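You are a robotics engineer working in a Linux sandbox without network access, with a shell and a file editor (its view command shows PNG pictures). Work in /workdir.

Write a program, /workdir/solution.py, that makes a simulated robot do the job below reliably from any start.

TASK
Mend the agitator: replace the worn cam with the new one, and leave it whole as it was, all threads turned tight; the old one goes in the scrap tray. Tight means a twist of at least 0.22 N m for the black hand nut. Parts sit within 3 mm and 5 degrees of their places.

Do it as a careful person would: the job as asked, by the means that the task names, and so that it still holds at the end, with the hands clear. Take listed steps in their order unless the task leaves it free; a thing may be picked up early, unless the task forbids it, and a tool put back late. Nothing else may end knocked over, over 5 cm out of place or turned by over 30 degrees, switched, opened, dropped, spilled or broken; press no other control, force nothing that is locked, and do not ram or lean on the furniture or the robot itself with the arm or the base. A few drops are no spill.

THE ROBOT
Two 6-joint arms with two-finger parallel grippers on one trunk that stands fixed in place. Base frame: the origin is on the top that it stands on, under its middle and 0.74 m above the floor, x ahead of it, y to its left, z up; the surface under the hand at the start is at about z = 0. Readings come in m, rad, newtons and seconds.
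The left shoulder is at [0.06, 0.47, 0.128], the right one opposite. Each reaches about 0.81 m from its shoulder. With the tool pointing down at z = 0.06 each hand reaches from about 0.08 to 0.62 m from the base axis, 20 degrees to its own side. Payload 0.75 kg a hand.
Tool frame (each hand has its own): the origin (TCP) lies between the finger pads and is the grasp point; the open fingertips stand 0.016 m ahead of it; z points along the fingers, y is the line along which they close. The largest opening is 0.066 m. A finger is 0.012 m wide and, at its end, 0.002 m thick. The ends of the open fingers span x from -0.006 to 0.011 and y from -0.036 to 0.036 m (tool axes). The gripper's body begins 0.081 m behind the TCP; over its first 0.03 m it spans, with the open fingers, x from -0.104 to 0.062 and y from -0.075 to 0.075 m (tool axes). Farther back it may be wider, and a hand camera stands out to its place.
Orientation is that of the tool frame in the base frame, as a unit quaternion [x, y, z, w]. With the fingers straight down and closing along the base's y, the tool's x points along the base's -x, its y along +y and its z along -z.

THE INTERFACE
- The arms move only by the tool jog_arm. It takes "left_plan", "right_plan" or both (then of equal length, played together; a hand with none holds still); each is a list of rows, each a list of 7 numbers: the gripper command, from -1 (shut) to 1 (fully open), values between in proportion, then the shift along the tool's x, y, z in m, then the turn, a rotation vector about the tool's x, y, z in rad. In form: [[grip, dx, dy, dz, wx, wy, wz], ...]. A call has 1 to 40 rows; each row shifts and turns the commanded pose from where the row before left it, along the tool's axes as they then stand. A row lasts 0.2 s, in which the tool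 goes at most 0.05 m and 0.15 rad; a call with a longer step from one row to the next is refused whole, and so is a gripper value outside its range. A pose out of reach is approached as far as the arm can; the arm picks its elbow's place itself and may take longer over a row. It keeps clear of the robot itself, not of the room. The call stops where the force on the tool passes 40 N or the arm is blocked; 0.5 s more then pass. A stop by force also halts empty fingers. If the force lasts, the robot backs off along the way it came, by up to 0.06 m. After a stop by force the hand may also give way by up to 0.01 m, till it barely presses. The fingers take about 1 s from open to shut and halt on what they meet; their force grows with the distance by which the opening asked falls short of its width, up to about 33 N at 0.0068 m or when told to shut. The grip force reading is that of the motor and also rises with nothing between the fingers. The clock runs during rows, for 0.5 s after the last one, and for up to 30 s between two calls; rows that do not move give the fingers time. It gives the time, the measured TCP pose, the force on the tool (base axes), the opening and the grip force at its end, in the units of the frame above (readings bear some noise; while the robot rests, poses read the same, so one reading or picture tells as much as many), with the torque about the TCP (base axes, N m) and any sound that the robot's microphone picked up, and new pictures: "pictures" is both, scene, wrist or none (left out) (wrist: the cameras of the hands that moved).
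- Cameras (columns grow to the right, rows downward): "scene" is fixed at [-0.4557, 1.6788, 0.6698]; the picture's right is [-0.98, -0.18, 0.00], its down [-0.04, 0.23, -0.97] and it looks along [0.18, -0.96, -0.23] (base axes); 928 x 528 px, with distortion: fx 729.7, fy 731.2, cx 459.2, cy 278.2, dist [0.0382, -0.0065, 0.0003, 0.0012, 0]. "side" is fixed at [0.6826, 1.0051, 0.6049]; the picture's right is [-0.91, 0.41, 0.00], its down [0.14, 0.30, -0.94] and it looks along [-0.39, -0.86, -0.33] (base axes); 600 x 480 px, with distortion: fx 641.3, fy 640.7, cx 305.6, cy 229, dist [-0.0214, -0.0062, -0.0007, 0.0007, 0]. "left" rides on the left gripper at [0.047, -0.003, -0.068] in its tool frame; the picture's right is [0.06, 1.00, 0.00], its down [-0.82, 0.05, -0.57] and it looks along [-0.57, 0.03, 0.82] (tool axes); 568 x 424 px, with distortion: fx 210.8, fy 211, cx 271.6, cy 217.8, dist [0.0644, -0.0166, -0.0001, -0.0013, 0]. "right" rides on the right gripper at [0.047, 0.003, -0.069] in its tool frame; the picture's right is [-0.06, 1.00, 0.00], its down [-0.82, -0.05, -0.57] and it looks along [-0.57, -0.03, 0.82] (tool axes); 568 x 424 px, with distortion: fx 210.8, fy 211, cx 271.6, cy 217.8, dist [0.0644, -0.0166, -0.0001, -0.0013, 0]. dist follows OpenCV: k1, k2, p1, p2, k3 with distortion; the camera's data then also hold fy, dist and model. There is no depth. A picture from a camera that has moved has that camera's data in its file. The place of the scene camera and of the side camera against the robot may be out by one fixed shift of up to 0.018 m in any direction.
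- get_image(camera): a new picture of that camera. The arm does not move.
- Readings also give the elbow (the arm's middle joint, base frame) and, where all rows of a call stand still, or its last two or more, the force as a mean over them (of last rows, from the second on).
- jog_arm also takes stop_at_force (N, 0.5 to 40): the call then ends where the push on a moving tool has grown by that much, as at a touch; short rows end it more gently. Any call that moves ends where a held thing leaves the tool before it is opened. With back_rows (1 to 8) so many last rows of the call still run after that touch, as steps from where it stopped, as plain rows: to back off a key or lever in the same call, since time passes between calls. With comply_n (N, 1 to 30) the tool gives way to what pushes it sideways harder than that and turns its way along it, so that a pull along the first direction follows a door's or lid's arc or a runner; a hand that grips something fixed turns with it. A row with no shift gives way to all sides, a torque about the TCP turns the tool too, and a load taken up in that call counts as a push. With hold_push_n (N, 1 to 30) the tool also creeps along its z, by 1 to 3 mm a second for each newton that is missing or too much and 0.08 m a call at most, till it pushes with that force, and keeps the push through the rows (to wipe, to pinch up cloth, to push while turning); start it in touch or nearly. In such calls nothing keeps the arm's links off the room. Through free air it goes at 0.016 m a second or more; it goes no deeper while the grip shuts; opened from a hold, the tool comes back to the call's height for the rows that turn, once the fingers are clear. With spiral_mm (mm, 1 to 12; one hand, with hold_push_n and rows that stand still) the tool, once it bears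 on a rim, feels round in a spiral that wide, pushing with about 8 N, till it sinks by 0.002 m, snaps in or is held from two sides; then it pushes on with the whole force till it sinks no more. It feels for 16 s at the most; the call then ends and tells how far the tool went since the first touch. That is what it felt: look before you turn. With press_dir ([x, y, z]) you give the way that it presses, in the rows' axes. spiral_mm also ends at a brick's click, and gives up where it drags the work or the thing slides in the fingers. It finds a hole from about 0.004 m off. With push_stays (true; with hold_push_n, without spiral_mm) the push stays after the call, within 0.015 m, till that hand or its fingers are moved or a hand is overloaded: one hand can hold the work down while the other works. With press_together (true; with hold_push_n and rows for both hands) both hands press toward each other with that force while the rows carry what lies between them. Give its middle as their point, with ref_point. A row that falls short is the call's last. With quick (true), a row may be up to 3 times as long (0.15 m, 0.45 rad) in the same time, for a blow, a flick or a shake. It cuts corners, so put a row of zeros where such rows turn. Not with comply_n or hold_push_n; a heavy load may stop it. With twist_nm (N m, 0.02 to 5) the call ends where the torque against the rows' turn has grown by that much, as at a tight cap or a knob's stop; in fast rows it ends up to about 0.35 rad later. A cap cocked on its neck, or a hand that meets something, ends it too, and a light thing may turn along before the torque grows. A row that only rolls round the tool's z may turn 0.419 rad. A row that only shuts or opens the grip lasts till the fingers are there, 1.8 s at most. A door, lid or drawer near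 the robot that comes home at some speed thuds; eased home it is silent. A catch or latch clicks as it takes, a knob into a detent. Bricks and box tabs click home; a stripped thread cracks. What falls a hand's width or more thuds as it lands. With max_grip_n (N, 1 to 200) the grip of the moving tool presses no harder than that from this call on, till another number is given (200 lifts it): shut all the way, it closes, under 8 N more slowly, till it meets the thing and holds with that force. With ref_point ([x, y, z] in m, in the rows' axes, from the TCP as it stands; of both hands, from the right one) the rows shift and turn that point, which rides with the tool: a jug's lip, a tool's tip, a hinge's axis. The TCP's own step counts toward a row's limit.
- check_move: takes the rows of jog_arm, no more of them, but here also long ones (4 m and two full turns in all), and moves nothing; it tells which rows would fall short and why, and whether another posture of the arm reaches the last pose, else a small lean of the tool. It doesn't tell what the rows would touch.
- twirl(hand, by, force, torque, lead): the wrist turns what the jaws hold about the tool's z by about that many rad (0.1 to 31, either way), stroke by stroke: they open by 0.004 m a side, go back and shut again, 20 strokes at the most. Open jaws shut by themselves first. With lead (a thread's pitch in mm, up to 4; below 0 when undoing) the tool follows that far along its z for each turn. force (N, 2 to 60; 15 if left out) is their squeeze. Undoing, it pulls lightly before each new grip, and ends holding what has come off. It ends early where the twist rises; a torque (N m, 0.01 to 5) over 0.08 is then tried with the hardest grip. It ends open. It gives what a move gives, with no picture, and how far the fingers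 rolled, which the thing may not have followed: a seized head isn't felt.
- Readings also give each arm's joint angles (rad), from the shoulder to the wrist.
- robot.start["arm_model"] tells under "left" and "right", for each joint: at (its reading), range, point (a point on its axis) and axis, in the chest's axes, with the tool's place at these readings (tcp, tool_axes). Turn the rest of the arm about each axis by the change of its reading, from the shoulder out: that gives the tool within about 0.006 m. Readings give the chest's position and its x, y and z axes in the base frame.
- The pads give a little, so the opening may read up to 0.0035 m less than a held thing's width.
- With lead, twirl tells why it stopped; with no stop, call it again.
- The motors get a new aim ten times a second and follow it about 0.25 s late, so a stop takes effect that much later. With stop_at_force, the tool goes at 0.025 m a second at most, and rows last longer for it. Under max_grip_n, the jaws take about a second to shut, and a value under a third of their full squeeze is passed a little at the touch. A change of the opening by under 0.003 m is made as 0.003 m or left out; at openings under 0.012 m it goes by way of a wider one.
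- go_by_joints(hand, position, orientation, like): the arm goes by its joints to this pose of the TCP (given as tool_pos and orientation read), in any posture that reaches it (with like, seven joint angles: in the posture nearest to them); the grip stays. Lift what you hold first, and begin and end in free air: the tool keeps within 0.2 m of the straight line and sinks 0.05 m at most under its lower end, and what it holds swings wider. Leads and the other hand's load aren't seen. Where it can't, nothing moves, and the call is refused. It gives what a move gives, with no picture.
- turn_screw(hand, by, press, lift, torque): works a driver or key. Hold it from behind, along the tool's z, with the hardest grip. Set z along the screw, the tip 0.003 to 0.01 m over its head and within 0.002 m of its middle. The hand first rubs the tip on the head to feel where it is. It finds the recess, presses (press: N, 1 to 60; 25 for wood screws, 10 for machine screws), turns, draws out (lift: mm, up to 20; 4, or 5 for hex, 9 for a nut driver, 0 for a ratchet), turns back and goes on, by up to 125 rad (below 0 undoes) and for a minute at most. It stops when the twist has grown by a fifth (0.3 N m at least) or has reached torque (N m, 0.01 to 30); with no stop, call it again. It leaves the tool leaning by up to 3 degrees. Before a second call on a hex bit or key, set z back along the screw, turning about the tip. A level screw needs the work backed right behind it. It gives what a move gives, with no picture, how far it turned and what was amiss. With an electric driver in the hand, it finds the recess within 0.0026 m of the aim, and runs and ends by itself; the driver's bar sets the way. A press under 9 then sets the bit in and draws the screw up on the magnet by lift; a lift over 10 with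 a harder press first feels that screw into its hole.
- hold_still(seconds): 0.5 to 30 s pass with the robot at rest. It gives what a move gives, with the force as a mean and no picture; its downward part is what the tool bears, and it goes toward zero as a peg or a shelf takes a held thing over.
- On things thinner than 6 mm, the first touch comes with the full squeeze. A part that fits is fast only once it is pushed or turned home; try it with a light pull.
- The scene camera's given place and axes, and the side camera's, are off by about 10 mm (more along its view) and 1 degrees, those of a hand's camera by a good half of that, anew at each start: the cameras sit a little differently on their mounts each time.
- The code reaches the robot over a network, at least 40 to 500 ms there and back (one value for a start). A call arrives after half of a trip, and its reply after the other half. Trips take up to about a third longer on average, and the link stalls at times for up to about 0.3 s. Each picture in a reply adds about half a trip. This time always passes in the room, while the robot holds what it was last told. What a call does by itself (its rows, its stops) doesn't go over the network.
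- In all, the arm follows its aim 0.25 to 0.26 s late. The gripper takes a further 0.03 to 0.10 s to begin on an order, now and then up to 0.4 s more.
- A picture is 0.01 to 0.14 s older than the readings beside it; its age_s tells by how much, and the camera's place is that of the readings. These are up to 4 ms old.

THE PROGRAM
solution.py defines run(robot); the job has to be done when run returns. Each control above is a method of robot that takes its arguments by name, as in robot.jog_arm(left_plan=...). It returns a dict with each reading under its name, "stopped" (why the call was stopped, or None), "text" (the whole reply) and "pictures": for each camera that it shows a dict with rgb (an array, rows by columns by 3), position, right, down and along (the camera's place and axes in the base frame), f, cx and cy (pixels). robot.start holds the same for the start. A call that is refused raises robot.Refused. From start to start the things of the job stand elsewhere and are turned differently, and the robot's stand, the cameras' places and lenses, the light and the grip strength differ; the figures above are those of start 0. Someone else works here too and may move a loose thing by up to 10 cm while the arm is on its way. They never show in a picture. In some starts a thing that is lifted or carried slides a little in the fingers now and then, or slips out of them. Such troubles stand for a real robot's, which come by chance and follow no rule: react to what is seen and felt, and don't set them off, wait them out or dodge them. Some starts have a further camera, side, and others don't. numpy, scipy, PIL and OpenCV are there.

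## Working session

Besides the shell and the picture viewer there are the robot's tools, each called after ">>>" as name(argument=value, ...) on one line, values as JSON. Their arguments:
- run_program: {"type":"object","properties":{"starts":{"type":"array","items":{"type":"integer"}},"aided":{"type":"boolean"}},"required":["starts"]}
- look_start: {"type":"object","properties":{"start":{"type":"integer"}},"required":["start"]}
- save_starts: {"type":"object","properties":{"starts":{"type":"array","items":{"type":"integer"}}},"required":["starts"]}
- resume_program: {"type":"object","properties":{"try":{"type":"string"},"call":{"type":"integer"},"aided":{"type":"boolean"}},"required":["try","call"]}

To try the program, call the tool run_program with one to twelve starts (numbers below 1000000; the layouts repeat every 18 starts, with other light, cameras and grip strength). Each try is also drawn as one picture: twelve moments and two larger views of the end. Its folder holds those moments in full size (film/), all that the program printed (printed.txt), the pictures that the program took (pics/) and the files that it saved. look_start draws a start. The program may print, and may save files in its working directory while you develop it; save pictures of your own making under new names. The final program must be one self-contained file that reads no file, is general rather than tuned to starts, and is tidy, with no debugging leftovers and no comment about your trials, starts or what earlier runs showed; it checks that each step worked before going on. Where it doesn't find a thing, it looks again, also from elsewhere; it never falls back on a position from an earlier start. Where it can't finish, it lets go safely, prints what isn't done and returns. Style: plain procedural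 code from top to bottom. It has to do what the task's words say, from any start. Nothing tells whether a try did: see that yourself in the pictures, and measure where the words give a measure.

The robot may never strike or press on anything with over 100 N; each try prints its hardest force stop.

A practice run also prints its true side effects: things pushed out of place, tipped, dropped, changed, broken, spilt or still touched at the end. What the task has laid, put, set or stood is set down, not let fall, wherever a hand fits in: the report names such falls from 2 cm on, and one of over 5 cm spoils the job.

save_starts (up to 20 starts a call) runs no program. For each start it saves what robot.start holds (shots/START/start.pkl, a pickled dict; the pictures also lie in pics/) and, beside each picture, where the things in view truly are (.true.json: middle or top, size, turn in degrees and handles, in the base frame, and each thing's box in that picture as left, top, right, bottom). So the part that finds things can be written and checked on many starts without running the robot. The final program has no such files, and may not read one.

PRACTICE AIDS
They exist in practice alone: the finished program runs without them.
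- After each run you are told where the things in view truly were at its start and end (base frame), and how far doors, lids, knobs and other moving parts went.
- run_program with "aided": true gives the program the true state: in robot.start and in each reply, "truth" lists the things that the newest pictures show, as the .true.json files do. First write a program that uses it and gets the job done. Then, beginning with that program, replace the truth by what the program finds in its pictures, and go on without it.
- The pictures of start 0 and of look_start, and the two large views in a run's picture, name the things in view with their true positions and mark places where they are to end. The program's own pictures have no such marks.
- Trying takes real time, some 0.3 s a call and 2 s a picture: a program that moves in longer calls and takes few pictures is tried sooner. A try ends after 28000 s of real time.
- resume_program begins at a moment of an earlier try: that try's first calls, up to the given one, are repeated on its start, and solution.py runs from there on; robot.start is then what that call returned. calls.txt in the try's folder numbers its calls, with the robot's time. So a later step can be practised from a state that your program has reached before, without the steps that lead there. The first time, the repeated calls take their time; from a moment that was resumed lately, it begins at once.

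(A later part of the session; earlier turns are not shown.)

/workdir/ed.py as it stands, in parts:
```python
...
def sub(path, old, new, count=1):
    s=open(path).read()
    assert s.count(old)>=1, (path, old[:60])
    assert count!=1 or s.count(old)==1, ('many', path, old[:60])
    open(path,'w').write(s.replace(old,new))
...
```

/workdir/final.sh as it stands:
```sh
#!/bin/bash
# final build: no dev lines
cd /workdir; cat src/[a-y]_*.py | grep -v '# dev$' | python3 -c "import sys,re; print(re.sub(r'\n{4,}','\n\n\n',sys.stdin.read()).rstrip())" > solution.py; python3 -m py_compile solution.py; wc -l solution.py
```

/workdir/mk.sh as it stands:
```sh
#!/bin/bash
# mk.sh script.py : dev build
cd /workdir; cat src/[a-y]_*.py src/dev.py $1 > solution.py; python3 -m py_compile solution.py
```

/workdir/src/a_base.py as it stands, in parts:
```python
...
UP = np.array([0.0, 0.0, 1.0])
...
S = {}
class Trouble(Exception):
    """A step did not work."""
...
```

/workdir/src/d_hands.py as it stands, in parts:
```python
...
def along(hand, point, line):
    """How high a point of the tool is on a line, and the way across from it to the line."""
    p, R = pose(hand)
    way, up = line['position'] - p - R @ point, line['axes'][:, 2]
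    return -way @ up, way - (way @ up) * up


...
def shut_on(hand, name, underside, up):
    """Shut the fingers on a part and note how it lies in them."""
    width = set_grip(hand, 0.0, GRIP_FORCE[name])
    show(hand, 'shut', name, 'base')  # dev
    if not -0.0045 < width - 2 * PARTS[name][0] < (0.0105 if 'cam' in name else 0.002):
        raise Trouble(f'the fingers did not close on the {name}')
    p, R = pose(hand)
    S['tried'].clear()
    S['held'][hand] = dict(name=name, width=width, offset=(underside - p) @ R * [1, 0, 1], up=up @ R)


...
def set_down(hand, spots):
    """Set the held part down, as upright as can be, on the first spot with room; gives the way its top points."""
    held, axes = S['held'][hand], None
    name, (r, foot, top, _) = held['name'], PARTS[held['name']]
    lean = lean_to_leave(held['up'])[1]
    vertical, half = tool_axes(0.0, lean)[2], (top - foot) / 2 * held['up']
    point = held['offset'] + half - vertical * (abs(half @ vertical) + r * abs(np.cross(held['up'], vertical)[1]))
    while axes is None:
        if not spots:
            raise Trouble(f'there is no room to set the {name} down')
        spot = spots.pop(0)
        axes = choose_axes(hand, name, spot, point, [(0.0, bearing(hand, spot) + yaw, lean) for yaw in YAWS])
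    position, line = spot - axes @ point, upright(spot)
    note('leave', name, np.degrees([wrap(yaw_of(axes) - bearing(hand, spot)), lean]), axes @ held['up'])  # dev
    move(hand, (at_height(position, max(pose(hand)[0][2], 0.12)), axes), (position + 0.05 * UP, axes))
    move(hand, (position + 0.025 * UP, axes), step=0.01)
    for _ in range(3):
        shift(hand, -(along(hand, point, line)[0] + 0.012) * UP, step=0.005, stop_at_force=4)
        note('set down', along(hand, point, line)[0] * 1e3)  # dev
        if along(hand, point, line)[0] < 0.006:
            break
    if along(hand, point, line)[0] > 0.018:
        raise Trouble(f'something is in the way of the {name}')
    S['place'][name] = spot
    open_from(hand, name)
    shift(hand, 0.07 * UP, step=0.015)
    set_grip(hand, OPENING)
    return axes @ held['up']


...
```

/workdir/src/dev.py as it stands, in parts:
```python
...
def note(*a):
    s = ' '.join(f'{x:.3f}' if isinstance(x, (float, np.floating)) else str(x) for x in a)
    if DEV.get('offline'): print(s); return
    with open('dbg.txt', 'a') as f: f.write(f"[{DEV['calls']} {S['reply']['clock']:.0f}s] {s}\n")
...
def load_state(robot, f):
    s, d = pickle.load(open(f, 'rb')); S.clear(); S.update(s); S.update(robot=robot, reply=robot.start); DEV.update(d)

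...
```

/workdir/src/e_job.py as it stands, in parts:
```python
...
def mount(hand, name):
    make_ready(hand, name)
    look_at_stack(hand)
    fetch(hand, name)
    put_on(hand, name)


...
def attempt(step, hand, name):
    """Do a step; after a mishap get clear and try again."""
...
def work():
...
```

View /workdir/m.png

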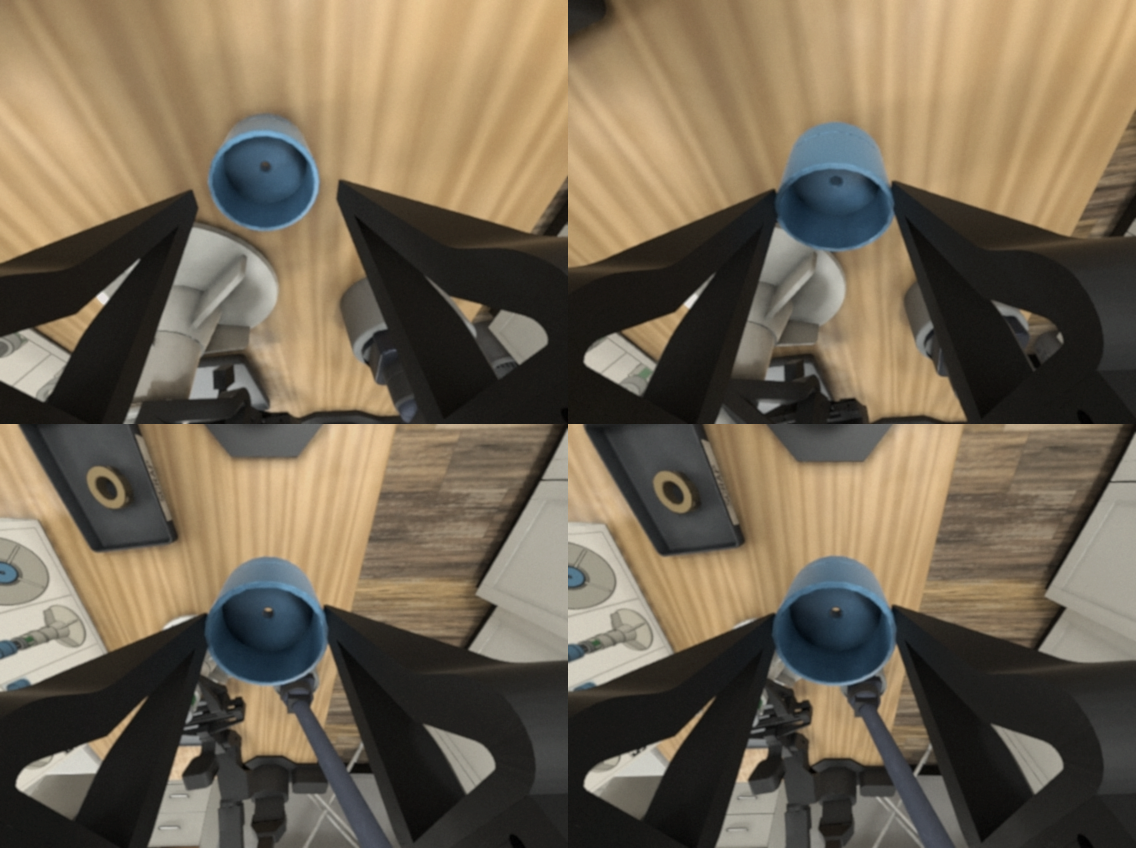

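```bash
cd /workdir && cat ed.py && python3 - <<'E'
exec(open('/workdir/ed.py').read())
sub(D,'''    """Set the held part down, as upright as can be, on the first spot with room; gives the way its top points."""
''','''    """Set the held part down, as upright as can be, on the first spot with room; gives the way its top points.

    An early touch is taken for an obstacle. If it comes again on the next spot, the part hangs lower in the fingers.
    """
''')
sub(D,'''    if along(hand, point, line)[0] > 0.018:
        raise Trouble''','''    if along(hand, point, line)[0] > (0.045 if held['touched'] else 0.018):
        held['touched'] = True
        raise Trouble''')
sub(D,'''offset=(underside - p) @ R * [1, 0, 1], up=up @ R)''','''offset=(underside - p) @ R * [1, 0, 1], up=up @ R, touched=False)''')
E
grep -n "S\['held'\]\[hand\] = " src/*.py; cat r5.py | head -30; cat none.py; sed -n '820,830p' runs/063_start188/calls.txt | cut -c1-150
```

```text
import re,sys
def sub(path, old, new, count=1):
    s=open(path).read()
    assert s.count(old)>=1, (path, old[:60])
    assert count!=1 or s.count(old)==1, ('many', path, old[:60])
    open(path,'w').write(s.replace(old,new))
def setdef(path, name, new):
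    """replace a top level function by new text"""
    s=open(path).read()
    m=re.search(r'^def '+name+r'\(.*?(?=\n\n\n|\n*\Z)', s, re.S|re.M)
    assert m, name
    s=s[:m.start()]+new.strip('\n')+s[m.end():]
    s=re.sub(r'\n{4,}','\n\n\n',s)
    open(path,'w').write(s)
A,B,C,D,E=('/workdir/src/'+f for f in ('a_base.py','b_fit.py','c_survey.py','d_hands.py','e_job.py'))
src/d_hands.py:159:    S['held'][hand] = dict(name=name, width=width, offset=(underside - p) @ R * [1, 0, 1], up=up @ R, touched=False)
_dc = dev_call
def fine(*names):
    return ' | '.join(f"{n}:{np.round(np.array(DEV['truth'][NAMES[n]]['centre'])*1e3,1)} y{DEV['truth'][NAMES[n]]['yaw']:.0f} t{DEV['truth'][NAMES[n]]['tilt']}" for n in names if NAMES[n] in DEV['truth'])
def dev_call(name, arguments, reply):
    _dc(name, arguments, reply)
    r, h = S['reply'], S['worker']
    note('   .', name[:3], 'H', r[OTHER[h] + '_force'], 'W', r[h + '_force'], r[h + '_grip_width'], pose(h)[0] * 1e3, fine('base', 'cap'))
def run(robot):
    n = os.getcwd().split('start')[-1]
    load_state(robot, f'/workdir/runs/044_start{n}/ready_24.pkl')
    hand = S['worker']
    S.update(on=['new cam', 'ring', 'nut'], holding=OTHER[hand], pressing=True, tried=[], done=8, snapped=False, grip={'left': -1.0, 'right': -1.0})
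    DEV['calls'] = {'236': 570, '247': 704}[n]
    dev_call('start', {}, robot.start)
    p, R = pose(hand)
    stack = S['stack'][hand] = upright(at_height(p + R @ PINCH, 0.001))
    S['held'][hand] = dict(name='cap', width=grip_width(hand), offset=PINCH + 0.016 * -UP @ R, up=UP @ R)
    try:
        if n == '247':
            press(hand, stack, 10, spiral_mm=4)
        press_home(hand, stack)
        open_from(hand, 'cap')
        S['on'].append('cap')
        leave_stack(hand, 'cap', stack)
        note('snapped', S['snapped'])
    except Trouble:
        note('GAVE UP', traceback.format_exc()[-200:])
        try:
            get_clear(hand)
        except Trouble:
820 1040.1 s jog_arm
821 1041.0 s jog_arm
822 1041.9 s jog_arm
823 1042.8 s jog_arm
824 1044.5 s jog_arm
825 1046.2 s jog_arm
826 1046.4 s get_image
827 1049.8 s jog_arm
828 1050.7 s jog_arm
829 1051.6 s jog_arm
830 1052.5 s jog_arm
```

```bash
cd /workdir && cat > r11.py <<'E'
def run(robot):
    load_state(robot, '/workdir/runs/063_start188/trouble_826.pkl')
    hand = S['worker']
    S['held'][hand]['touched'] = False
    first = [True]
    def step(hand, name):
        if first.pop() if first else False:
            raise Trouble('resumed')
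        mount(hand, name)
    try:
        attempt(step, hand, 'cap')
        S['done'] = 9
        work()
        note('DONE')
    except Exception:
        note('GAVE UP', traceback.format_exc()[-900:])
E
./mk.sh r11.py
```

```text
(no output)
```

>>> resume_program(try="063_start188", call=826, aided=true)

```text
start 188: the program ran to its end; ended at 1313 s after 201 calls; force stops 0; side effects: none; picture: runs/064_start188/film.png
truly, at the start (base frame, m): agitator base middle [0.196, -0.047, 0.096], turned -101.0 degrees; agitator auger middle [0.196, -0.047, 0.09], turned -101.0 degrees; new cam middle [0.245, 0.235, 0.016], turned -90.0 degrees; thrust ring middle [0.196, -0.047, 0.153], turned -101.0 degrees; black hand nut middle [0.196, -0.047, 0.169], turned -101.0 degrees; blue softener cap middle [0.196, -0.047, 0.201], turned -101.0 degrees; worn cam middle [0.196, -0.047, 0.136], turned -101.0 degrees; scrap tray top [0.26, -0.335, 0.005], turned -83.0 degrees; scrap tray middle [0.26, -0.335, 0.015], turned -83.0 degrees; agitator leaflet middle [0.489, -0.09, 0.133], turned -92.0 degrees; spares tray middle [0.265, 0.19, 0.007], turned -90.0 degrees
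truly, at the end (base frame, m): agitator base middle [0.201, -0.063, 0.096], turned -102.0 degrees; agitator auger middle [0.201, -0.064, 0.09], turned -102.0 degrees; new cam middle [0.201, -0.064, 0.136], turned -127.0 degrees; thrust ring middle [0.201, -0.063, 0.153], turned -104.0 degrees; black hand nut middle [0.201, -0.063, 0.169], turned -134.0 degrees; blue softener cap middle [0.201, -0.063, 0.201], turned -88.0 degrees; worn cam middle [0.258, -0.334, 0.016], turned -132.0 degrees; scrap tray top [0.26, -0.335, 0.005], turned -83.0 degrees; scrap tray middle [0.26, -0.335, 0.015], turned -83.0 degrees; spares tray middle [0.265, 0.19, 0.007], turned -90.0 degrees; agitator leaflet middle [0.489, -0.09, 0.133], turned -92.0 degrees
Trying again because resumed.
Trying again because something is in the way of the cap.
Trying again because the cap slipped out of the fingers.
```

```bash
cd /workdir; grep -v 'creep\|settle' runs/064_start188/dbg.txt | cut -c1-200 | head -60
```

```text
[826 1046s] TROUBLE step right cap resumed
[844 1063s] leave cap [ 0.   -0.77] [-0.01  0.    1.  ]
[847 1068s]    >> jog_arm {'stop_at_force': 4} ["stopped in row 3 (right hand): the force on the tool changed by as much as was asked; the commanded pose now lies on the row's line, as far along as th
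[847 1068s] set down 25.331
[848 1069s]    >> jog_arm {'stop_at_force': 4} ["stopped in row 3 (right hand): the force on the tool changed by as much as was asked; the commanded pose now lies on the row's line, as far along as th
[848 1069s] set down 24.481
[849 1071s]    >> jog_arm {'stop_at_force': 4} ["stopped in row 3 (right hand): the force on the tool changed by as much as was asked; the commanded pose now lies on the row's line, as far along as th
[849 1071s] set down 24.064
[849 1071s] TROUBLE step right cap something is in the way of the cap
[870 1090s] leave cap [ 0.   -0.77] [-0.01 -0.    1.  ]
[873 1095s]    >> jog_arm {'stop_at_force': 4} ["stopped in row 2 (right hand): the force on the tool changed by as much as was asked; the commanded pose now lies on the row's line, as far along as th
[873 1095s] set down 24.917
[874 1097s]    >> jog_arm {'stop_at_force': 4} ["stopped in row 3 (right hand): the force on the tool changed by as much as was asked; the commanded pose now lies on the row's line, as far along as th
[874 1097s] set down 24.598
[875 1098s]    >> jog_arm {'stop_at_force': 4} ["stopped in row 3 (right hand): the force on the tool changed by as much as was asked; the commanded pose now lies on the row's line, as far along as th
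[875 1098s] set down 24.598
[884 1112s] eased left [200.21 -59.22 102.16] z [ 14.87 -55.26] yaw -74.956 F [-1.0, 5.0, 5.9] Tz 0.100 w 46.200 31.500 
[885 1114s] opened left [200.2  -59.22 102.16] z [ 14.87 -55.26] yaw -74.957 F [0.5, 0.2, 1.2] Tz -0.050 w 65.900 0.000 base:[200, -56, 96] y-103 t0 | scrap:[260, -335, 15] y-83 t0
[889 1122s]    cap tell 0.058 0.920
[889 1122s] see cap (array([   1.21, -175.15,   20.35]), array([ 0.  , -0.01,  1.  ]), np.float64(0.88), 95, array([ 54.65,  84.55, 106.27], dtype=float32)) cap:[8, -176, 20] y-79 t0
[891 1124s]    cap tell 0.037 0.653
[891 1124s] see cap (array([   1.16, -174.63,   19.02]), array([ 0., -0.,  1.]), np.float64(0.94), 101, array([48.96, 74.78, 94.77], dtype=float32)) cap:[8, -176, 20] y-79 t0
[892 1124s] recovered ['new cam', 'ring', 'nut'] cap:[8, -176, 20] y-79 t0 | base:[200, -56, 96] y-103 t0
[903 1146s] hold left [198.74 -56.68 104.2 ] z [ 14.53 -55.18] yaw -75.285 F [-1.5, 5.0, 2.3] Tz 0.060 w 47.000 33.100 
[904 1148s] pressed left [199.17 -58.43 103.76] z [ 14.62 -55.38] yaw -75.223 F [-1.4, 8.6, 15.6] Tz -0.020 w 47.000 32.900 
[906 1150s] spots [[ 136. -203.    0.]
 [  70. -230.    0.]
 [ 127. -275.    0.]]
[910 1156s] see cap (array([   0.93, -175.06,   20.57]), array([ 0.01, -0.01,  1.  ]), np.float64(0.81), 88, array([ 62.87,  95.01, 121.47], dtype=float32)) cap:[8, -176, 20] y-79 t0
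[912 1157s] see cap (array([   1.39, -174.8 ,   18.86]), array([ 0., -0.,  1.]), np.float64(0.94), 101, array([49.02, 75.04, 95.82], dtype=float32)) cap:[8, -176, 20] y-79 t0
[916 1162s] see cap (array([   2.08, -175.2 ,   19.43]), array([0., 0., 1.]), np.float64(0.94), 101, array([37.83, 60.66, 79.54], dtype=float32)) cap:[8, -176, 20] y-79 t0
[924 1171s] shut right [   2.45 -175.62   25.33] z [ 0.01 -0.6 ] yaw 101.309 F [0.2, -0.4, 7.4] Tz -0.080 w 52.600 32.300 cap:[7, -177, 20] y-79 t0 | base:[200, -59, 96] y-102 t0
[925 1173s]    >> jog_arm {} ['stopped in row 5 (right hand): the held thing left the tool; the commanded pose is now the measured one']
[925 1173s] TROUBLE step right cap the cap slipped out of the fingers
[944 1194s] eased left [199.88 -60.7  103.41] z [ 14.44 -55.33] yaw -75.382 F [0.5, 3.4, 3.6] Tz -0.100 w 47.000 32.100 
[945 1195s] opened left [199.98 -60.7  103.41] z [ 14.4  -55.33] yaw -75.434 F [-0.4, 0.1, 0.8] Tz -0.010 w 65.900 0.100 base:[200, -60, 96] y-102 t0 | scrap:[260, -335, 15] y-83 t0
[953 1209s]    cap tell 0.296 0.796
[953 1209s] see cap (array([  10.3 , -192.82,   20.68]), array([ 0.  , -0.01,  1.  ]), np.float64(0.78), 84, array([ 57.59,  88.64, 114.2 ], dtype=float32)) cap:[17, -194, 20] y-59 t0
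[955 1211s]    cap tell 0.060 0.917
[955 1211s] see cap (array([  10.63, -192.29,   18.73]), array([ 0., -0.,  1.]), np.float64(0.96), 104, array([50.16, 75.06, 94.75], dtype=float32)) cap:[17, -194, 20] y-59 t0
[956 1211s] recovered ['new cam', 'ring', 'nut'] cap:[17, -194, 20] y-59 t0 | base:[200, -60, 96] y-102 t0
[967 1233s] hold left [200.12 -61.19 103.98] z [ 14.7  -55.15] yaw -75.105 F [-0.3, 3.3, 3.7] Tz 0.090 w 46.900 33.000 
[968 1235s] pressed left [200.66 -63.35 103.65] z [ 14.61 -55.38] yaw -75.228 F [-2.9, 8.3, 15.4] Tz -0.040 w 46.700 32.800 
[970 1237s] spots [[ 166. -215.    0.]
 [ 100. -188.    0.]
 [ 112. -260.    0.]]
[974 1243s] see cap (array([  10.33, -192.54,   20.19]), array([ 0.  , -0.01,  1.  ]), np.float64(0.9), 97, array([ 55.37,  85.87, 108.19], dtype=float32)) cap:[17, -194, 20] y-59 t0
[976 1244s] see cap (array([  10.73, -192.06,   19.05]), array([ 0., -0.,  1.]), np.float64(0.93), 100, array([48.26, 73.13, 92.42], dtype=float32)) cap:[17, -194, 20] y-59 t0
[981 1251s] see cap (array([  11.02, -192.54,   19.58]), array([ 0., -0.,  1.]), np.float64(0.91), 98, array([41.43, 66.13, 86.69], dtype=float32)) cap:[17, -194, 20] y-59 t0
[989 1260s] shut right [  11.85 -193.03   25.12] z [-0.  -0.6] yaw 100.323 F [-0.4, 0.0, 8.3] Tz 0.090 w 55.000 32.800 cap:[16, -194, 20] y-59 t0 | base:[201, -63, 96] y-102 t0
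[991 1261s] held cap [-0.9  -0.11 25.69] [1.02 0.23] 0.843 91 [27.61 46.13 59.81]
[993 1265s] held cap [-1.02  0.02 25.6 ] [1.01 0.13] 0.704 76 [34.69 54.54 68.41]
[993 1265s] stack right (array([195.11, -59.94,  -0.5 ]), array([-0.03,  0.12]), np.float64(0.98), 56) base:[201, -63, 96] y-102 t0
[993 1265s] line up 202.697 [29.02 75.33 -0.14] 1.202
[997 1271s] held cap [-0.73  0.24 25.41] [ 1.1 -0.4] 0.852 92 [38.7  59.27 76.5 ]
[997 1271s] stack right (array([194.77, -60.62,  -0.5 ]), array([-0.03,  0.12]), np.float64(0.89), 74) base:[201, -63, 96] y-102 t0
[997 1271s] line up 203.533 [-1.08 -0.5   0.  ] 0.548
[1008 1282s] put on cap 183.028 cap:[201, -63, 202] y-88 t0 | base:[201, -63, 96] y-102 t0
[1009 1284s]    >> jog_arm {'hold_push_n': 16, 'press_dir': [-0.0015974385593013809, -0.005552615157959081, 0.9999833081881698]} ['heard: snap']
[1009 1284s] press 16 181.750 [-0.8, -0.1, 17.0] cap:[201, -63, 201] y-88 t0 | base:[201, -63, 96] y-102 t0
```

```bash
cd /workdir && ./final.sh && python3 lint.py; cp solution.py final_065.py; cp -r src src_065; diff final_059.py final_065.py
```

```text
1887 solution.py
unused top: ['run']
  long take_fallen 33
set_up unused {'name'}    
inspect unused {'name'}    
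long lines []
[]
["# Three straight edges of a finger's outline, as pairs of points in tool axes, for a shut hand.", '# Round things as (radius, foot, top, bore), at their heights in the whole agitator.', '# A dog of the new cam: how far it reaches out, by the angle from its middle.', '# ---------------------------------------------------------------- small geometry', '# ---------------------------------------------------------------- the arms', '# ---------------------------------------------------------------- the hand cameras', '# ---------------------------------------------------------------- fitting round things to a picture', '# ---------------------------------------------------------------- looking round', '# ---------------------------------------------------------------- careful moves along an axis', '# ---------------------------------------------------------------- room for the hand', '# The open hand and the wrist as balls: x, y, z in tool axes, and radius. The fingertips come first.', '# ---------------------------------------------------------------- taking and leaving parts', '# ---------------------------------------------------------------- parts that have fallen', '# ---------------------------------------------------------------- the nut and the cap', '# ---------------------------------------------------------------- the helping hand', '# ---------------------------------------------------------------- the job']
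1240c1240
<     S['held'][hand] = dict(name=name, width=width, offset=(underside - p) @ R * [1, 0, 1], up=up @ R)
---
>     S['held'][hand] = dict(name=name, width=width, offset=(underside - p) @ R * [1, 0, 1], up=up @ R, touched=False)
1368c1368,1371
<     """Set the held part down, as upright as can be, on the first spot with room; gives the way its top points."""
---
>     """Set the held part down, as upright as can be, on the first spot with room; gives the way its top points.
> 
>     An early touch is taken for an obstacle. If it comes again on the next spot, the part hangs lower in the fingers.
>     """
1386c1389,1390
<     if along(hand, point, line)[0] > 0.018:
---
>     if along(hand, point, line)[0] > (0.045 if held['touched'] else 0.018):
>         held['touched'] = True
```

>>> run_program(starts=[260,261,262,263,264,265,266,267,268,269,270,271])

```text
start 260: the program ran to its end; ended at 766 s after 620 calls; force stops 0; side effects: none; picture: runs/065_start260/film.png
truly, at the start (base frame, m): agitator base middle [0.196, -0.047, 0.096], turned -101.0 degrees; agitator auger middle [0.196, -0.047, 0.09], turned -101.0 degrees; new cam middle [0.245, 0.235, 0.016], turned -90.0 degrees; thrust ring middle [0.196, -0.047, 0.153], turned -101.0 degrees; black hand nut middle [0.196, -0.047, 0.169], turned -101.0 degrees; blue softener cap middle [0.196, -0.047, 0.201], turned -101.0 degrees; worn cam middle [0.196, -0.047, 0.136], turned -101.0 degrees; scrap tray top [0.26, -0.335, 0.005], turned -83.0 degrees; scrap tray middle [0.26, -0.335, 0.015], turned -83.0 degrees; spares tray middle [0.265, 0.19, 0.007], turned -90.0 degrees; agitator leaflet middle [0.489, -0.09, 0.133], turned -92.0 degrees
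truly, at the end (base frame, m): agitator base middle [0.2, -0.055, 0.096], turned -102.0 degrees; agitator auger middle [0.2, -0.056, 0.09], turned -102.0 degrees; new cam middle [0.199, -0.056, 0.136], turned -99.0 degrees; thrust ring middle [0.199, -0.055, 0.153], turned -106.0 degrees; black hand nut middle [0.2, -0.055, 0.169], turned -129.0 degrees; blue softener cap middle [0.2, -0.055, 0.201], turned -106.0 degrees; worn cam middle [0.259, -0.333, 0.016], turned -134.0 degrees; scrap tray top [0.26, -0.335, 0.005], turned -83.0 degrees; scrap tray middle [0.26, -0.335, 0.015], turned -83.0 degrees; spares tray middle [0.265, 0.19, 0.007], turned -90.0 degrees; agitator leaflet middle [0.489, -0.09, 0.133], turned -92.0 degrees
The nut is tight, at a twist of 0.56 N m.
The agitator is mended, and the worn cam lies in the scrap tray.

start 261: the program ran to its end; ended at 892 s after 567 calls; force stops 0; side effects: none; picture: runs/065_start261/film.png
truly, at the start (base frame, m): agitator base middle [0.2, -0.002, 0.096], turned -108.0 degrees; agitator auger middle [0.2, -0.002, 0.09], turned -108.0 degrees; new cam middle [0.295, 0.285, 0.016], turned -90.0 degrees; thrust ring middle [0.2, -0.002, 0.153], turned -108.0 degrees; black hand nut middle [0.2, -0.002, 0.169], turned -108.0 degrees; blue softener cap middle [0.2, -0.002, 0.201], turned -108.0 degrees; worn cam middle [0.2, -0.002, 0.136], turned -108.0 degrees; scrap tray top [0.279, -0.26, 0.005], turned -75.0 degrees; agitator leaflet middle [0.537, -0.052, 0.133], turned -88.0 degrees; scrap tray middle [0.279, -0.26, 0.015], turned -75.0 degrees; spares tray middle [0.315, 0.24, 0.007], turned -90.0 degrees
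truly, at the end (base frame, m): agitator base middle [0.205, -0.008, 0.096], turned -107.0 degrees; agitator auger middle [0.205, -0.009, 0.09], turned -105.0 degrees; new cam middle [0.205, -0.009, 0.136], turned -107.0 degrees; thrust ring middle [0.205, -0.008, 0.153], turned -123.0 degrees; black hand nut middle [0.205, -0.008, 0.169], turned -136.0 degrees; blue softener cap middle [0.205, -0.008, 0.201], turned -108.0 degrees; worn cam middle [0.28, -0.257, 0.016], turned -131.0 degrees; scrap tray top [0.279, -0.26, 0.005], turned -75.0 degrees; scrap tray middle [0.279, -0.26, 0.015], turned -75.0 degrees; spares tray middle [0.315, 0.24, 0.007], turned -90.0 degrees
The nut is tight, at a twist of 0.58 N m.
The agitator is mended, and the worn cam lies in the scrap tray.

start 262: the program ran to its end; ended at 837 s after 612 calls; force stops 0; side effects: none; picture: runs/065_start262/film.png
truly, at the start (base frame, m): agitator base middle [0.182, -0.044, 0.096], turned -118.0 degrees; agitator auger middle [0.182, -0.044, 0.09], turned -118.0 degrees; new cam middle [0.295, 0.285, 0.016], turned -90.0 degrees; thrust ring middle [0.182, -0.044, 0.153], turned -118.0 degrees; black hand nut middle [0.182, -0.044, 0.169], turned -118.0 degrees; blue softener cap middle [0.182, -0.044, 0.201], turned -118.0 degrees; worn cam middle [0.182, -0.044, 0.136], turned -118.0 degrees; scrap tray top [0.307, -0.264, 0.005], turned -102.0 degrees; scrap tray middle [0.307, -0.264, 0.015], turned -102.0 degrees; agitator leaflet middle [0.54, -0.032, 0.133], turned -89.0 degrees; spares tray middle [0.315, 0.24, 0.007], turned -90.0 degrees
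truly, at the end (base frame, m): agitator base middle [0.19, -0.046, 0.096], turned -118.0 degrees; agitator auger middle [0.19, -0.046, 0.09], turned -119.0 degrees; new cam middle [0.19, -0.046, 0.136], turned -119.0 degrees; thrust ring middle [0.19, -0.046, 0.153], turned -113.0 degrees; black hand nut middle [0.19, -0.046, 0.169], turned -152.0 degrees; blue softener cap middle [0.19, -0.046, 0.201], turned -115.0 degrees; worn cam middle [0.308, -0.267, 0.016], turned -151.0 degrees; scrap tray top [0.307, -0.264, 0.005], turned -102.0 degrees; scrap tray middle [0.307, -0.264, 0.015], turned -102.0 degrees; spares tray middle [0.315, 0.24, 0.007], turned -90.0 degrees
The nut is tight, at a twist of 0.48 N m.
The agitator is mended, and the worn cam lies in the scrap tray.

start 263: the program ran to its end; ended at 906 s after 624 calls; force stops 0; side effects: none; picture: runs/065_start263/film.png
truly, at the start (base frame, m): agitator base middle [0.204, -0.049, 0.096], turned -84.0 degrees; agitator auger middle [0.204, -0.049, 0.09], turned -84.0 degrees; new cam middle [0.195, 0.285, 0.016], turned -90.0 degrees; thrust ring middle [0.204, -0.049, 0.153], turned -84.0 degrees; black hand nut middle [0.204, -0.049, 0.169], turned -84.0 degrees; blue softener cap middle [0.204, -0.049, 0.201], turned -84.0 degrees; worn cam middle [0.204, -0.049, 0.136], turned -84.0 degrees; scrap tray top [0.215, -0.27, 0.005], turned -76.0 degrees; agitator leaflet middle [0.415, -0.05, 0.133], turned -90.0 degrees; scrap tray middle [0.215, -0.27, 0.015], turned -76.0 degrees; spares tray middle [0.215, 0.24, 0.007], turned -90.0 degrees
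truly, at the end (base frame, m): agitator base middle [0.205, -0.059, 0.096], turned -83.0 degrees; agitator auger middle [0.205, -0.06, 0.09], turned -83.0 degrees; new cam middle [0.205, -0.06, 0.136], turned -82.0 degrees; thrust ring middle [0.205, -0.059, 0.153], turned -78.0 degrees; black hand nut middle [0.205, -0.059, 0.169], turned 159.0 degrees; blue softener cap middle [0.205, -0.059, 0.201], turned -82.0 degrees; worn cam middle [0.217, -0.269, 0.016], turned -100.0 degrees; scrap tray top [0.215, -0.27, 0.005], turned -76.0 degrees; scrap tray middle [0.215, -0.27, 0.015], turned -76.0 degrees; spares tray middle [0.215, 0.24, 0.007], turned -90.0 degrees; agitator leaflet middle [0.415, -0.05, 0.133], turned -90.0 degrees
The nut is tight, at a twist of 0.51 N m.
The agitator is mended, and the worn cam lies in the scrap tray.

start 264: the program ran to its end; ended at 779 s after 593 calls; force stops 0; side effects: none; picture: runs/065_start264/film.png
truly, at the start (base frame, m): agitator base middle [0.189, -0.028, 0.096], turned -109.0 degrees; agitator auger middle [0.189, -0.028, 0.09], turned -109.0 degrees; new cam middle [0.195, 0.285, 0.016], turned -90.0 degrees; thrust ring middle [0.189, -0.028, 0.153], turned -109.0 degrees; black hand nut middle [0.189, -0.028, 0.169], turned -109.0 degrees; blue softener cap middle [0.189, -0.028, 0.201], turned -109.0 degrees; worn cam middle [0.189, -0.028, 0.136], turned -109.0 degrees; scrap tray top [0.204, -0.257, 0.005], turned -109.0 degrees; agitator leaflet middle [0.421, -0.015, 0.133], turned -92.0 degrees; spares tray middle [0.215, 0.24, 0.007], turned -90.0 degrees; scrap tray middle [0.204, -0.257, 0.015], turned -109.0 degrees
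truly, at the end (base frame, m): agitator base middle [0.192, -0.036, 0.096], turned -107.0 degrees; agitator auger middle [0.193, -0.036, 0.09], turned -103.0 degrees; new cam middle [0.193, -0.036, 0.136], turned -105.0 degrees; thrust ring middle [0.193, -0.035, 0.153], turned -107.0 degrees; black hand nut middle [0.192, -0.036, 0.169], turned 164.0 degrees; blue softener cap middle [0.192, -0.036, 0.201], turned -108.0 degrees; worn cam middle [0.205, -0.256, 0.016], turned -123.0 degrees; scrap tray top [0.204, -0.257, 0.005], turned -109.0 degrees; scrap tray middle [0.204, -0.257, 0.015], turned -109.0 degrees; spares tray middle [0.215, 0.24, 0.007], turned -90.0 degrees; agitator leaflet middle [0.421, -0.015, 0.133], turned -92.0 degrees
The nut is tight, at a twist of 0.52 N m.
The agitator is mended, and the worn cam lies in the scrap tray.

start 265: the program ran to its end; ended at 723 s after 581 calls; force stops 0; side effects: none; picture: runs/065_start265/film.png
truly, at the start (base frame, m): agitator base middle [0.26, 0.025, 0.096], turned -89.0 degrees; agitator auger middle [0.26, 0.025, 0.09], turned -89.0 degrees; new cam middle [0.245, 0.335, 0.016], turned -90.0 degrees; thrust ring middle [0.26, 0.025, 0.153], turned -89.0 degrees; black hand nut middle [0.26, 0.025, 0.169], turned -89.0 degrees; blue softener cap middle [0.26, 0.025, 0.201], turned -89.0 degrees; worn cam middle [0.26, 0.025, 0.136], turned -89.0 degrees; scrap tray top [0.245, -0.17, 0.005], turned -110.0 degrees; spares tray middle [0.265, 0.29, 0.007], turned -90.0 degrees; agitator leaflet middle [0.485, 0.007, 0.133], turned -88.0 degrees; scrap tray middle [0.245, -0.17, 0.015], turned -110.0 degrees
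truly, at the end (base frame, m): agitator base middle [0.262, 0.038, 0.096], turned -88.0 degrees; agitator auger middle [0.262, 0.037, 0.09], turned -85.0 degrees; new cam middle [0.262, 0.037, 0.136], turned -85.0 degrees; thrust ring middle [0.261, 0.037, 0.153], turned -92.0 degrees; black hand nut middle [0.262, 0.038, 0.169], turned -127.0 degrees; blue softener cap middle [0.262, 0.038, 0.201], turned -89.0 degrees; worn cam middle [0.242, -0.178, 0.016], turned -97.0 degrees; scrap tray top [0.245, -0.17, 0.005], turned -110.0 degrees; spares tray middle [0.265, 0.29, 0.007], turned -90.0 degrees; scrap tray middle [0.245, -0.17, 0.015], turned -110.0 degrees
The nut is tight, at a twist of 0.56 N m.
The agitator is mended, and the worn cam lies in the scrap tray.

start 266: the program ran to its end; ended at 760 s after 622 calls; force stops 0; side effects: none; picture: runs/065_start266/film.png
truly, at the start (base frame, m): agitator base middle [0.199, -0.01, 0.096], turned -123.0 degrees; agitator auger middle [0.199, -0.01, 0.09], turned -123.0 degrees; new cam middle [0.295, 0.285, 0.016], turned -90.0 degrees; thrust ring middle [0.199, -0.01, 0.153], turned -123.0 degrees; black hand nut middle [0.199, -0.01, 0.169], turned -123.0 degrees; blue softener cap middle [0.199, -0.01, 0.201], turned -123.0 degrees; worn cam middle [0.199, -0.01, 0.136], turned -123.0 degrees; scrap tray top [0.285, -0.279, 0.005], turned -87.0 degrees; spares tray middle [0.315, 0.24, 0.007], turned -90.0 degrees; agitator leaflet middle [0.526, -0.024, 0.133], turned -89.0 degrees; scrap tray middle [0.285, -0.279, 0.015], turned -87.0 degrees
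truly, at the end (base frame, m): agitator base middle [0.202, -0.022, 0.096], turned -122.0 degrees; agitator auger middle [0.202, -0.022, 0.09], turned -121.0 degrees; new cam middle [0.202, -0.021, 0.136], turned -124.0 degrees; thrust ring middle [0.202, -0.022, 0.153], turned -140.0 degrees; black hand nut middle [0.202, -0.022, 0.169], turned -175.0 degrees; blue softener cap middle [0.202, -0.022, 0.201], turned -123.0 degrees; worn cam middle [0.29, -0.278, 0.016], turned -156.0 degrees; scrap tray top [0.285, -0.279, 0.005], turned -87.0 degrees; scrap tray middle [0.285, -0.279, 0.015], turned -87.0 degrees; spares tray middle [0.315, 0.24, 0.007], turned -90.0 degrees
The nut is tight, at a twist of 0.49 N m.
The agitator is mended, and the worn cam lies in the scrap tray.

start 267: the program ran to its end; ended at 713 s after 581 calls; force stops 0; side effects: none; picture: runs/065_start267/film.png
truly, at the start (base frame, m): agitator base middle [0.23, -0.024, 0.096], turned -139.0 degrees; agitator auger middle [0.23, -0.024, 0.09], turned -139.0 degrees; new cam middle [0.295, 0.285, 0.016], turned -90.0 degrees; thrust ring middle [0.23, -0.024, 0.153], turned -139.0 degrees; black hand nut middle [0.23, -0.024, 0.169], turned -139.0 degrees; blue softener cap middle [0.23, -0.024, 0.201], turned -139.0 degrees; worn cam middle [0.23, -0.024, 0.136], turned -139.0 degrees; scrap tray top [0.292, -0.264, 0.005], turned -67.0 degrees; spares tray middle [0.315, 0.24, 0.007], turned -90.0 degrees; agitator leaflet middle [0.527, -0.047, 0.133], turned -93.0 degrees; scrap tray middle [0.292, -0.264, 0.015], turned -67.0 degrees
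truly, at the end (base frame, m): agitator base middle [0.238, -0.033, 0.096], turned -138.0 degrees; agitator auger middle [0.239, -0.033, 0.09], turned -136.0 degrees; new cam middle [0.238, -0.032, 0.136], turned -151.0 degrees; thrust ring middle [0.238, -0.033, 0.153], turned -164.0 degrees; black hand nut middle [0.238, -0.033, 0.169], turned -176.0 degrees; blue softener cap middle [0.238, -0.033, 0.201], turned -140.0 degrees; worn cam middle [0.294, -0.261, 0.016], turned -165.0 degrees; scrap tray top [0.292, -0.264, 0.005], turned -67.0 degrees; scrap tray middle [0.292, -0.264, 0.015], turned -67.0 degrees; spares tray middle [0.315, 0.24, 0.007], turned -90.0 degrees
The nut is tight, at a twist of 0.48 N m.
The agitator is mended, and the worn cam lies in the scrap tray.

start 268: the program ran to its end; ended at 768 s after 631 calls; force stops 0; side effects: none; picture: runs/065_start268/film.png
truly, at the start (base frame, m): agitator base middle [0.207, 0.004, 0.096], turned -108.0 degrees; agitator auger middle [0.207, 0.004, 0.09], turned -108.0 degrees; new cam middle [0.195, 0.285, 0.016], turned -90.0 degrees; thrust ring middle [0.207, 0.004, 0.153], turned -108.0 degrees; black hand nut middle [0.207, 0.004, 0.169], turned -108.0 degrees; blue softener cap middle [0.207, 0.004, 0.201], turned -108.0 degrees; worn cam middle [0.207, 0.004, 0.136], turned -108.0 degrees; scrap tray top [0.191, -0.283, 0.005], turned -77.0 degrees; agitator leaflet middle [0.442, -0.02, 0.133], turned -90.0 degrees; spares tray middle [0.215, 0.24, 0.007], turned -90.0 degrees; scrap tray middle [0.191, -0.283, 0.015], turned -77.0 degrees
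truly, at the end (base frame, m): agitator base middle [0.21, 0.008, 0.096], turned -109.0 degrees; agitator auger middle [0.21, 0.008, 0.09], turned -109.0 degrees; new cam middle [0.21, 0.008, 0.136], turned -110.0 degrees; thrust ring middle [0.21, 0.008, 0.153], turned -108.0 degrees; black hand nut middle [0.21, 0.008, 0.169], turned -169.0 degrees; blue softener cap middle [0.21, 0.008, 0.201], turned -108.0 degrees; worn cam middle [0.191, -0.283, 0.016], turned -118.0 degrees; scrap tray top [0.191, -0.283, 0.005], turned -77.0 degrees; scrap tray middle [0.191, -0.283, 0.015], turned -77.0 degrees; spares tray middle [0.215, 0.24, 0.007], turned -90.0 degrees; agitator leaflet middle [0.442, -0.02, 0.133], turned -90.0 degrees
The nut is tight, at a twist of 0.56 N m.
The agitator is mended, and the worn cam lies in the scrap tray.

start 269: the program ran to its end; ended at 829 s after 613 calls; force stops 0; side effects: none; picture: runs/065_start269/film.png
truly, at the start (base frame, m): agitator base middle [0.251, 0.017, 0.096], turned -82.0 degrees; agitator auger middle [0.251, 0.017, 0.09], turned -82.0 degrees; new cam middle [0.295, 0.285, 0.016], turned -90.0 degrees; thrust ring middle [0.251, 0.017, 0.153], turned -82.0 degrees; black hand nut middle [0.251, 0.017, 0.169], turned -82.0 degrees; blue softener cap middle [0.251, 0.017, 0.201], turned -82.0 degrees; worn cam middle [0.251, 0.017, 0.136], turned -82.0 degrees; scrap tray top [0.277, -0.258, 0.005], turned -99.0 degrees; spares tray middle [0.315, 0.24, 0.007], turned -90.0 degrees; scrap tray middle [0.277, -0.258, 0.015], turned -99.0 degrees; agitator leaflet middle [0.542, -0.018, 0.133], turned -89.0 degrees
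truly, at the end (base frame, m): agitator base middle [0.252, 0.026, 0.096], turned -83.0 degrees; agitator auger middle [0.253, 0.026, 0.09], turned -84.0 degrees; new cam middle [0.252, 0.026, 0.136], turned -85.0 degrees; thrust ring middle [0.252, 0.026, 0.153], turned -63.0 degrees; black hand nut middle [0.252, 0.026, 0.169], turned -144.0 degrees; blue softener cap middle [0.252, 0.026, 0.201], turned -82.0 degrees; worn cam middle [0.276, -0.257, 0.016], turned -105.0 degrees; scrap tray top [0.277, -0.258, 0.005], turned -99.0 degrees; scrap tray middle [0.277, -0.258, 0.015], turned -99.0 degrees; spares tray middle [0.315, 0.24, 0.007], turned -90.0 degrees
Trying again because the ring slipped out of the fingers.
The nut is tight, at a twist of 0.55 N m.
The agitator is mended, and the worn cam lies in the scrap tray.

start 270: the program ran to its end; ended at 829 s after 633 calls; force stops 0; side effects: none; picture: runs/065_start270/film.png
truly, at the start (base frame, m): agitator base middle [0.218, -0.028, 0.096], turned -53.0 degrees; agitator auger middle [0.218, -0.028, 0.09], turned -53.0 degrees; new cam middle [0.295, 0.285, 0.016], turned -90.0 degrees; thrust ring middle [0.218, -0.028, 0.153], turned -53.0 degrees; black hand nut middle [0.218, -0.028, 0.169], turned -53.0 degrees; blue softener cap middle [0.218, -0.028, 0.201], turned -53.0 degrees; worn cam middle [0.218, -0.028, 0.136], turned -53.0 degrees; scrap tray top [0.308, -0.278, 0.005], turned -115.0 degrees; agitator leaflet middle [0.53, -0.021, 0.133], turned -95.0 degrees; scrap tray middle [0.308, -0.278, 0.015], turned -115.0 degrees; spares tray middle [0.315, 0.24, 0.007], turned -90.0 degrees
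truly, at the end (base frame, m): agitator base middle [0.223, -0.038, 0.096], turned -52.0 degrees; agitator auger middle [0.224, -0.038, 0.09], turned -51.0 degrees; new cam middle [0.223, -0.038, 0.136], turned -144.0 degrees; thrust ring middle [0.223, -0.038, 0.153], turned -71.0 degrees; black hand nut middle [0.223, -0.038, 0.169], turned -81.0 degrees; blue softener cap middle [0.223, -0.038, 0.201], turned -46.0 degrees; worn cam middle [0.307, -0.279, 0.016], turned -95.0 degrees; scrap tray top [0.308, -0.278, 0.005], turned -115.0 degrees; scrap tray middle [0.308, -0.278, 0.015], turned -115.0 degrees; spares tray middle [0.315, 0.24, 0.007], turned -90.0 degrees
Trying again because something is in the way of the cap.
The nut is tight, at a twist of 0.79 N m.
The agitator is mended, and the worn cam lies in the scrap tray.

start 271: the program ran to its end; ended at 769 s after 618 calls; force stops 0; side effects: none; picture: runs/065_start271/film.png
truly, at the start (base frame, m): agitator base middle [0.243, 0.013, 0.096], turned -105.0 degrees; agitator auger middle [0.243, 0.013, 0.09], turned -105.0 degrees; new cam middle [0.295, 0.285, 0.016], turned -90.0 degrees; thrust ring middle [0.243, 0.013, 0.153], turned -105.0 degrees; black hand nut middle [0.243, 0.013, 0.169], turned -105.0 degrees; blue softener cap middle [0.243, 0.013, 0.201], turned -105.0 degrees; worn cam middle [0.243, 0.013, 0.136], turned -105.0 degrees; scrap tray top [0.286, -0.235, 0.005], turned -90.0 degrees; spares tray middle [0.315, 0.24, 0.007], turned -90.0 degrees; scrap tray middle [0.286, -0.235, 0.015], turned -90.0 degrees; agitator leaflet middle [0.541, -0.028, 0.133], turned -91.0 degrees
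truly, at the end (base frame, m): agitator base middle [0.25, 0.018, 0.096], turned -105.0 degrees; agitator auger middle [0.251, 0.018, 0.09], turned -105.0 degrees; new cam middle [0.251, 0.018, 0.136], turned -106.0 degrees; thrust ring middle [0.251, 0.018, 0.153], turned -103.0 degrees; black hand nut middle [0.25, 0.018, 0.169], turned -154.0 degrees; blue softener cap middle [0.25, 0.018, 0.201], turned -105.0 degrees; worn cam middle [0.286, -0.236, 0.016], turned -123.0 degrees; scrap tray top [0.286, -0.235, 0.005], turned -90.0 degrees; scrap tray middle [0.286, -0.235, 0.015], turned -90.0 degrees; spares tray middle [0.315, 0.24, 0.007], turned -90.0 degrees
The nut is tight, at a twist of 0.63 N m.
The agitator is mended, and the worn cam lies in the scrap tray.
```

```bash
cd /workdir; ls runs/065_start270/pics | grep png | head -40 | tr '\n' ' '; sed -n '40,110p' runs/065_start270/calls.txt | grep -v 'jog_arm$' | cut -c1-160
```

```text
000_left.png 000_right.png 000_scene.png 000_side.png 005_left.png 007_left.png 010_left.png 012_left.png 014_left.png 018_right.png 020_right.png 023_right.png 025_right.png 027_right.png 031_left.png 045_right.png 047_right.png 053_right.png 069_right.png 111_right.png 112_right.png 120_right.png 122_right.png 128_left.png 141_right.png 143_right.png 149_right.png 210_right.png 219_right.png 222_right.png 225_right.png 229_right.png 250_right.png 259_right.png 262_right.png 264_right.png 266_right.png 272_right.png 301_right.png 303_right.png 43 61.9 s get_image
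57 74.7 s get_image
58 77.4 s check_move
82 101.3 s check_move
92 118.5 s get_image
93 118.8 s get_image
97 128.0 s go_by_joints
99 130.2 s get_image
101 131.7 s get_image
102 132.1 s check_move
106 138.6 s get_image
108 143.4 s go_by_joints
```

View /workdir/runs/065_start270/film.png

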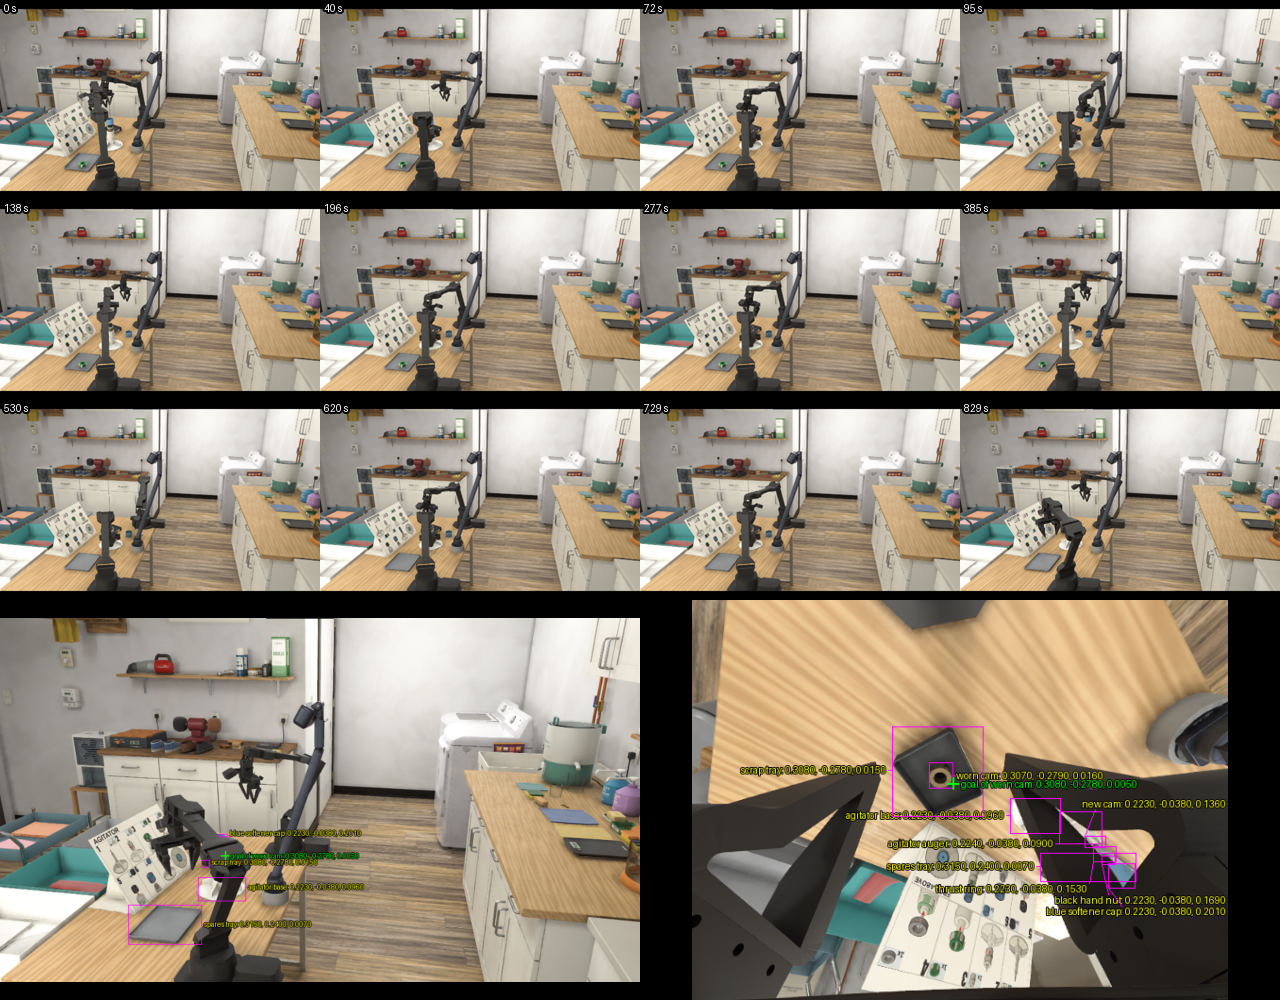

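```bash
cd /workdir && ./mk.sh none.py
```

```text
(no output)
```

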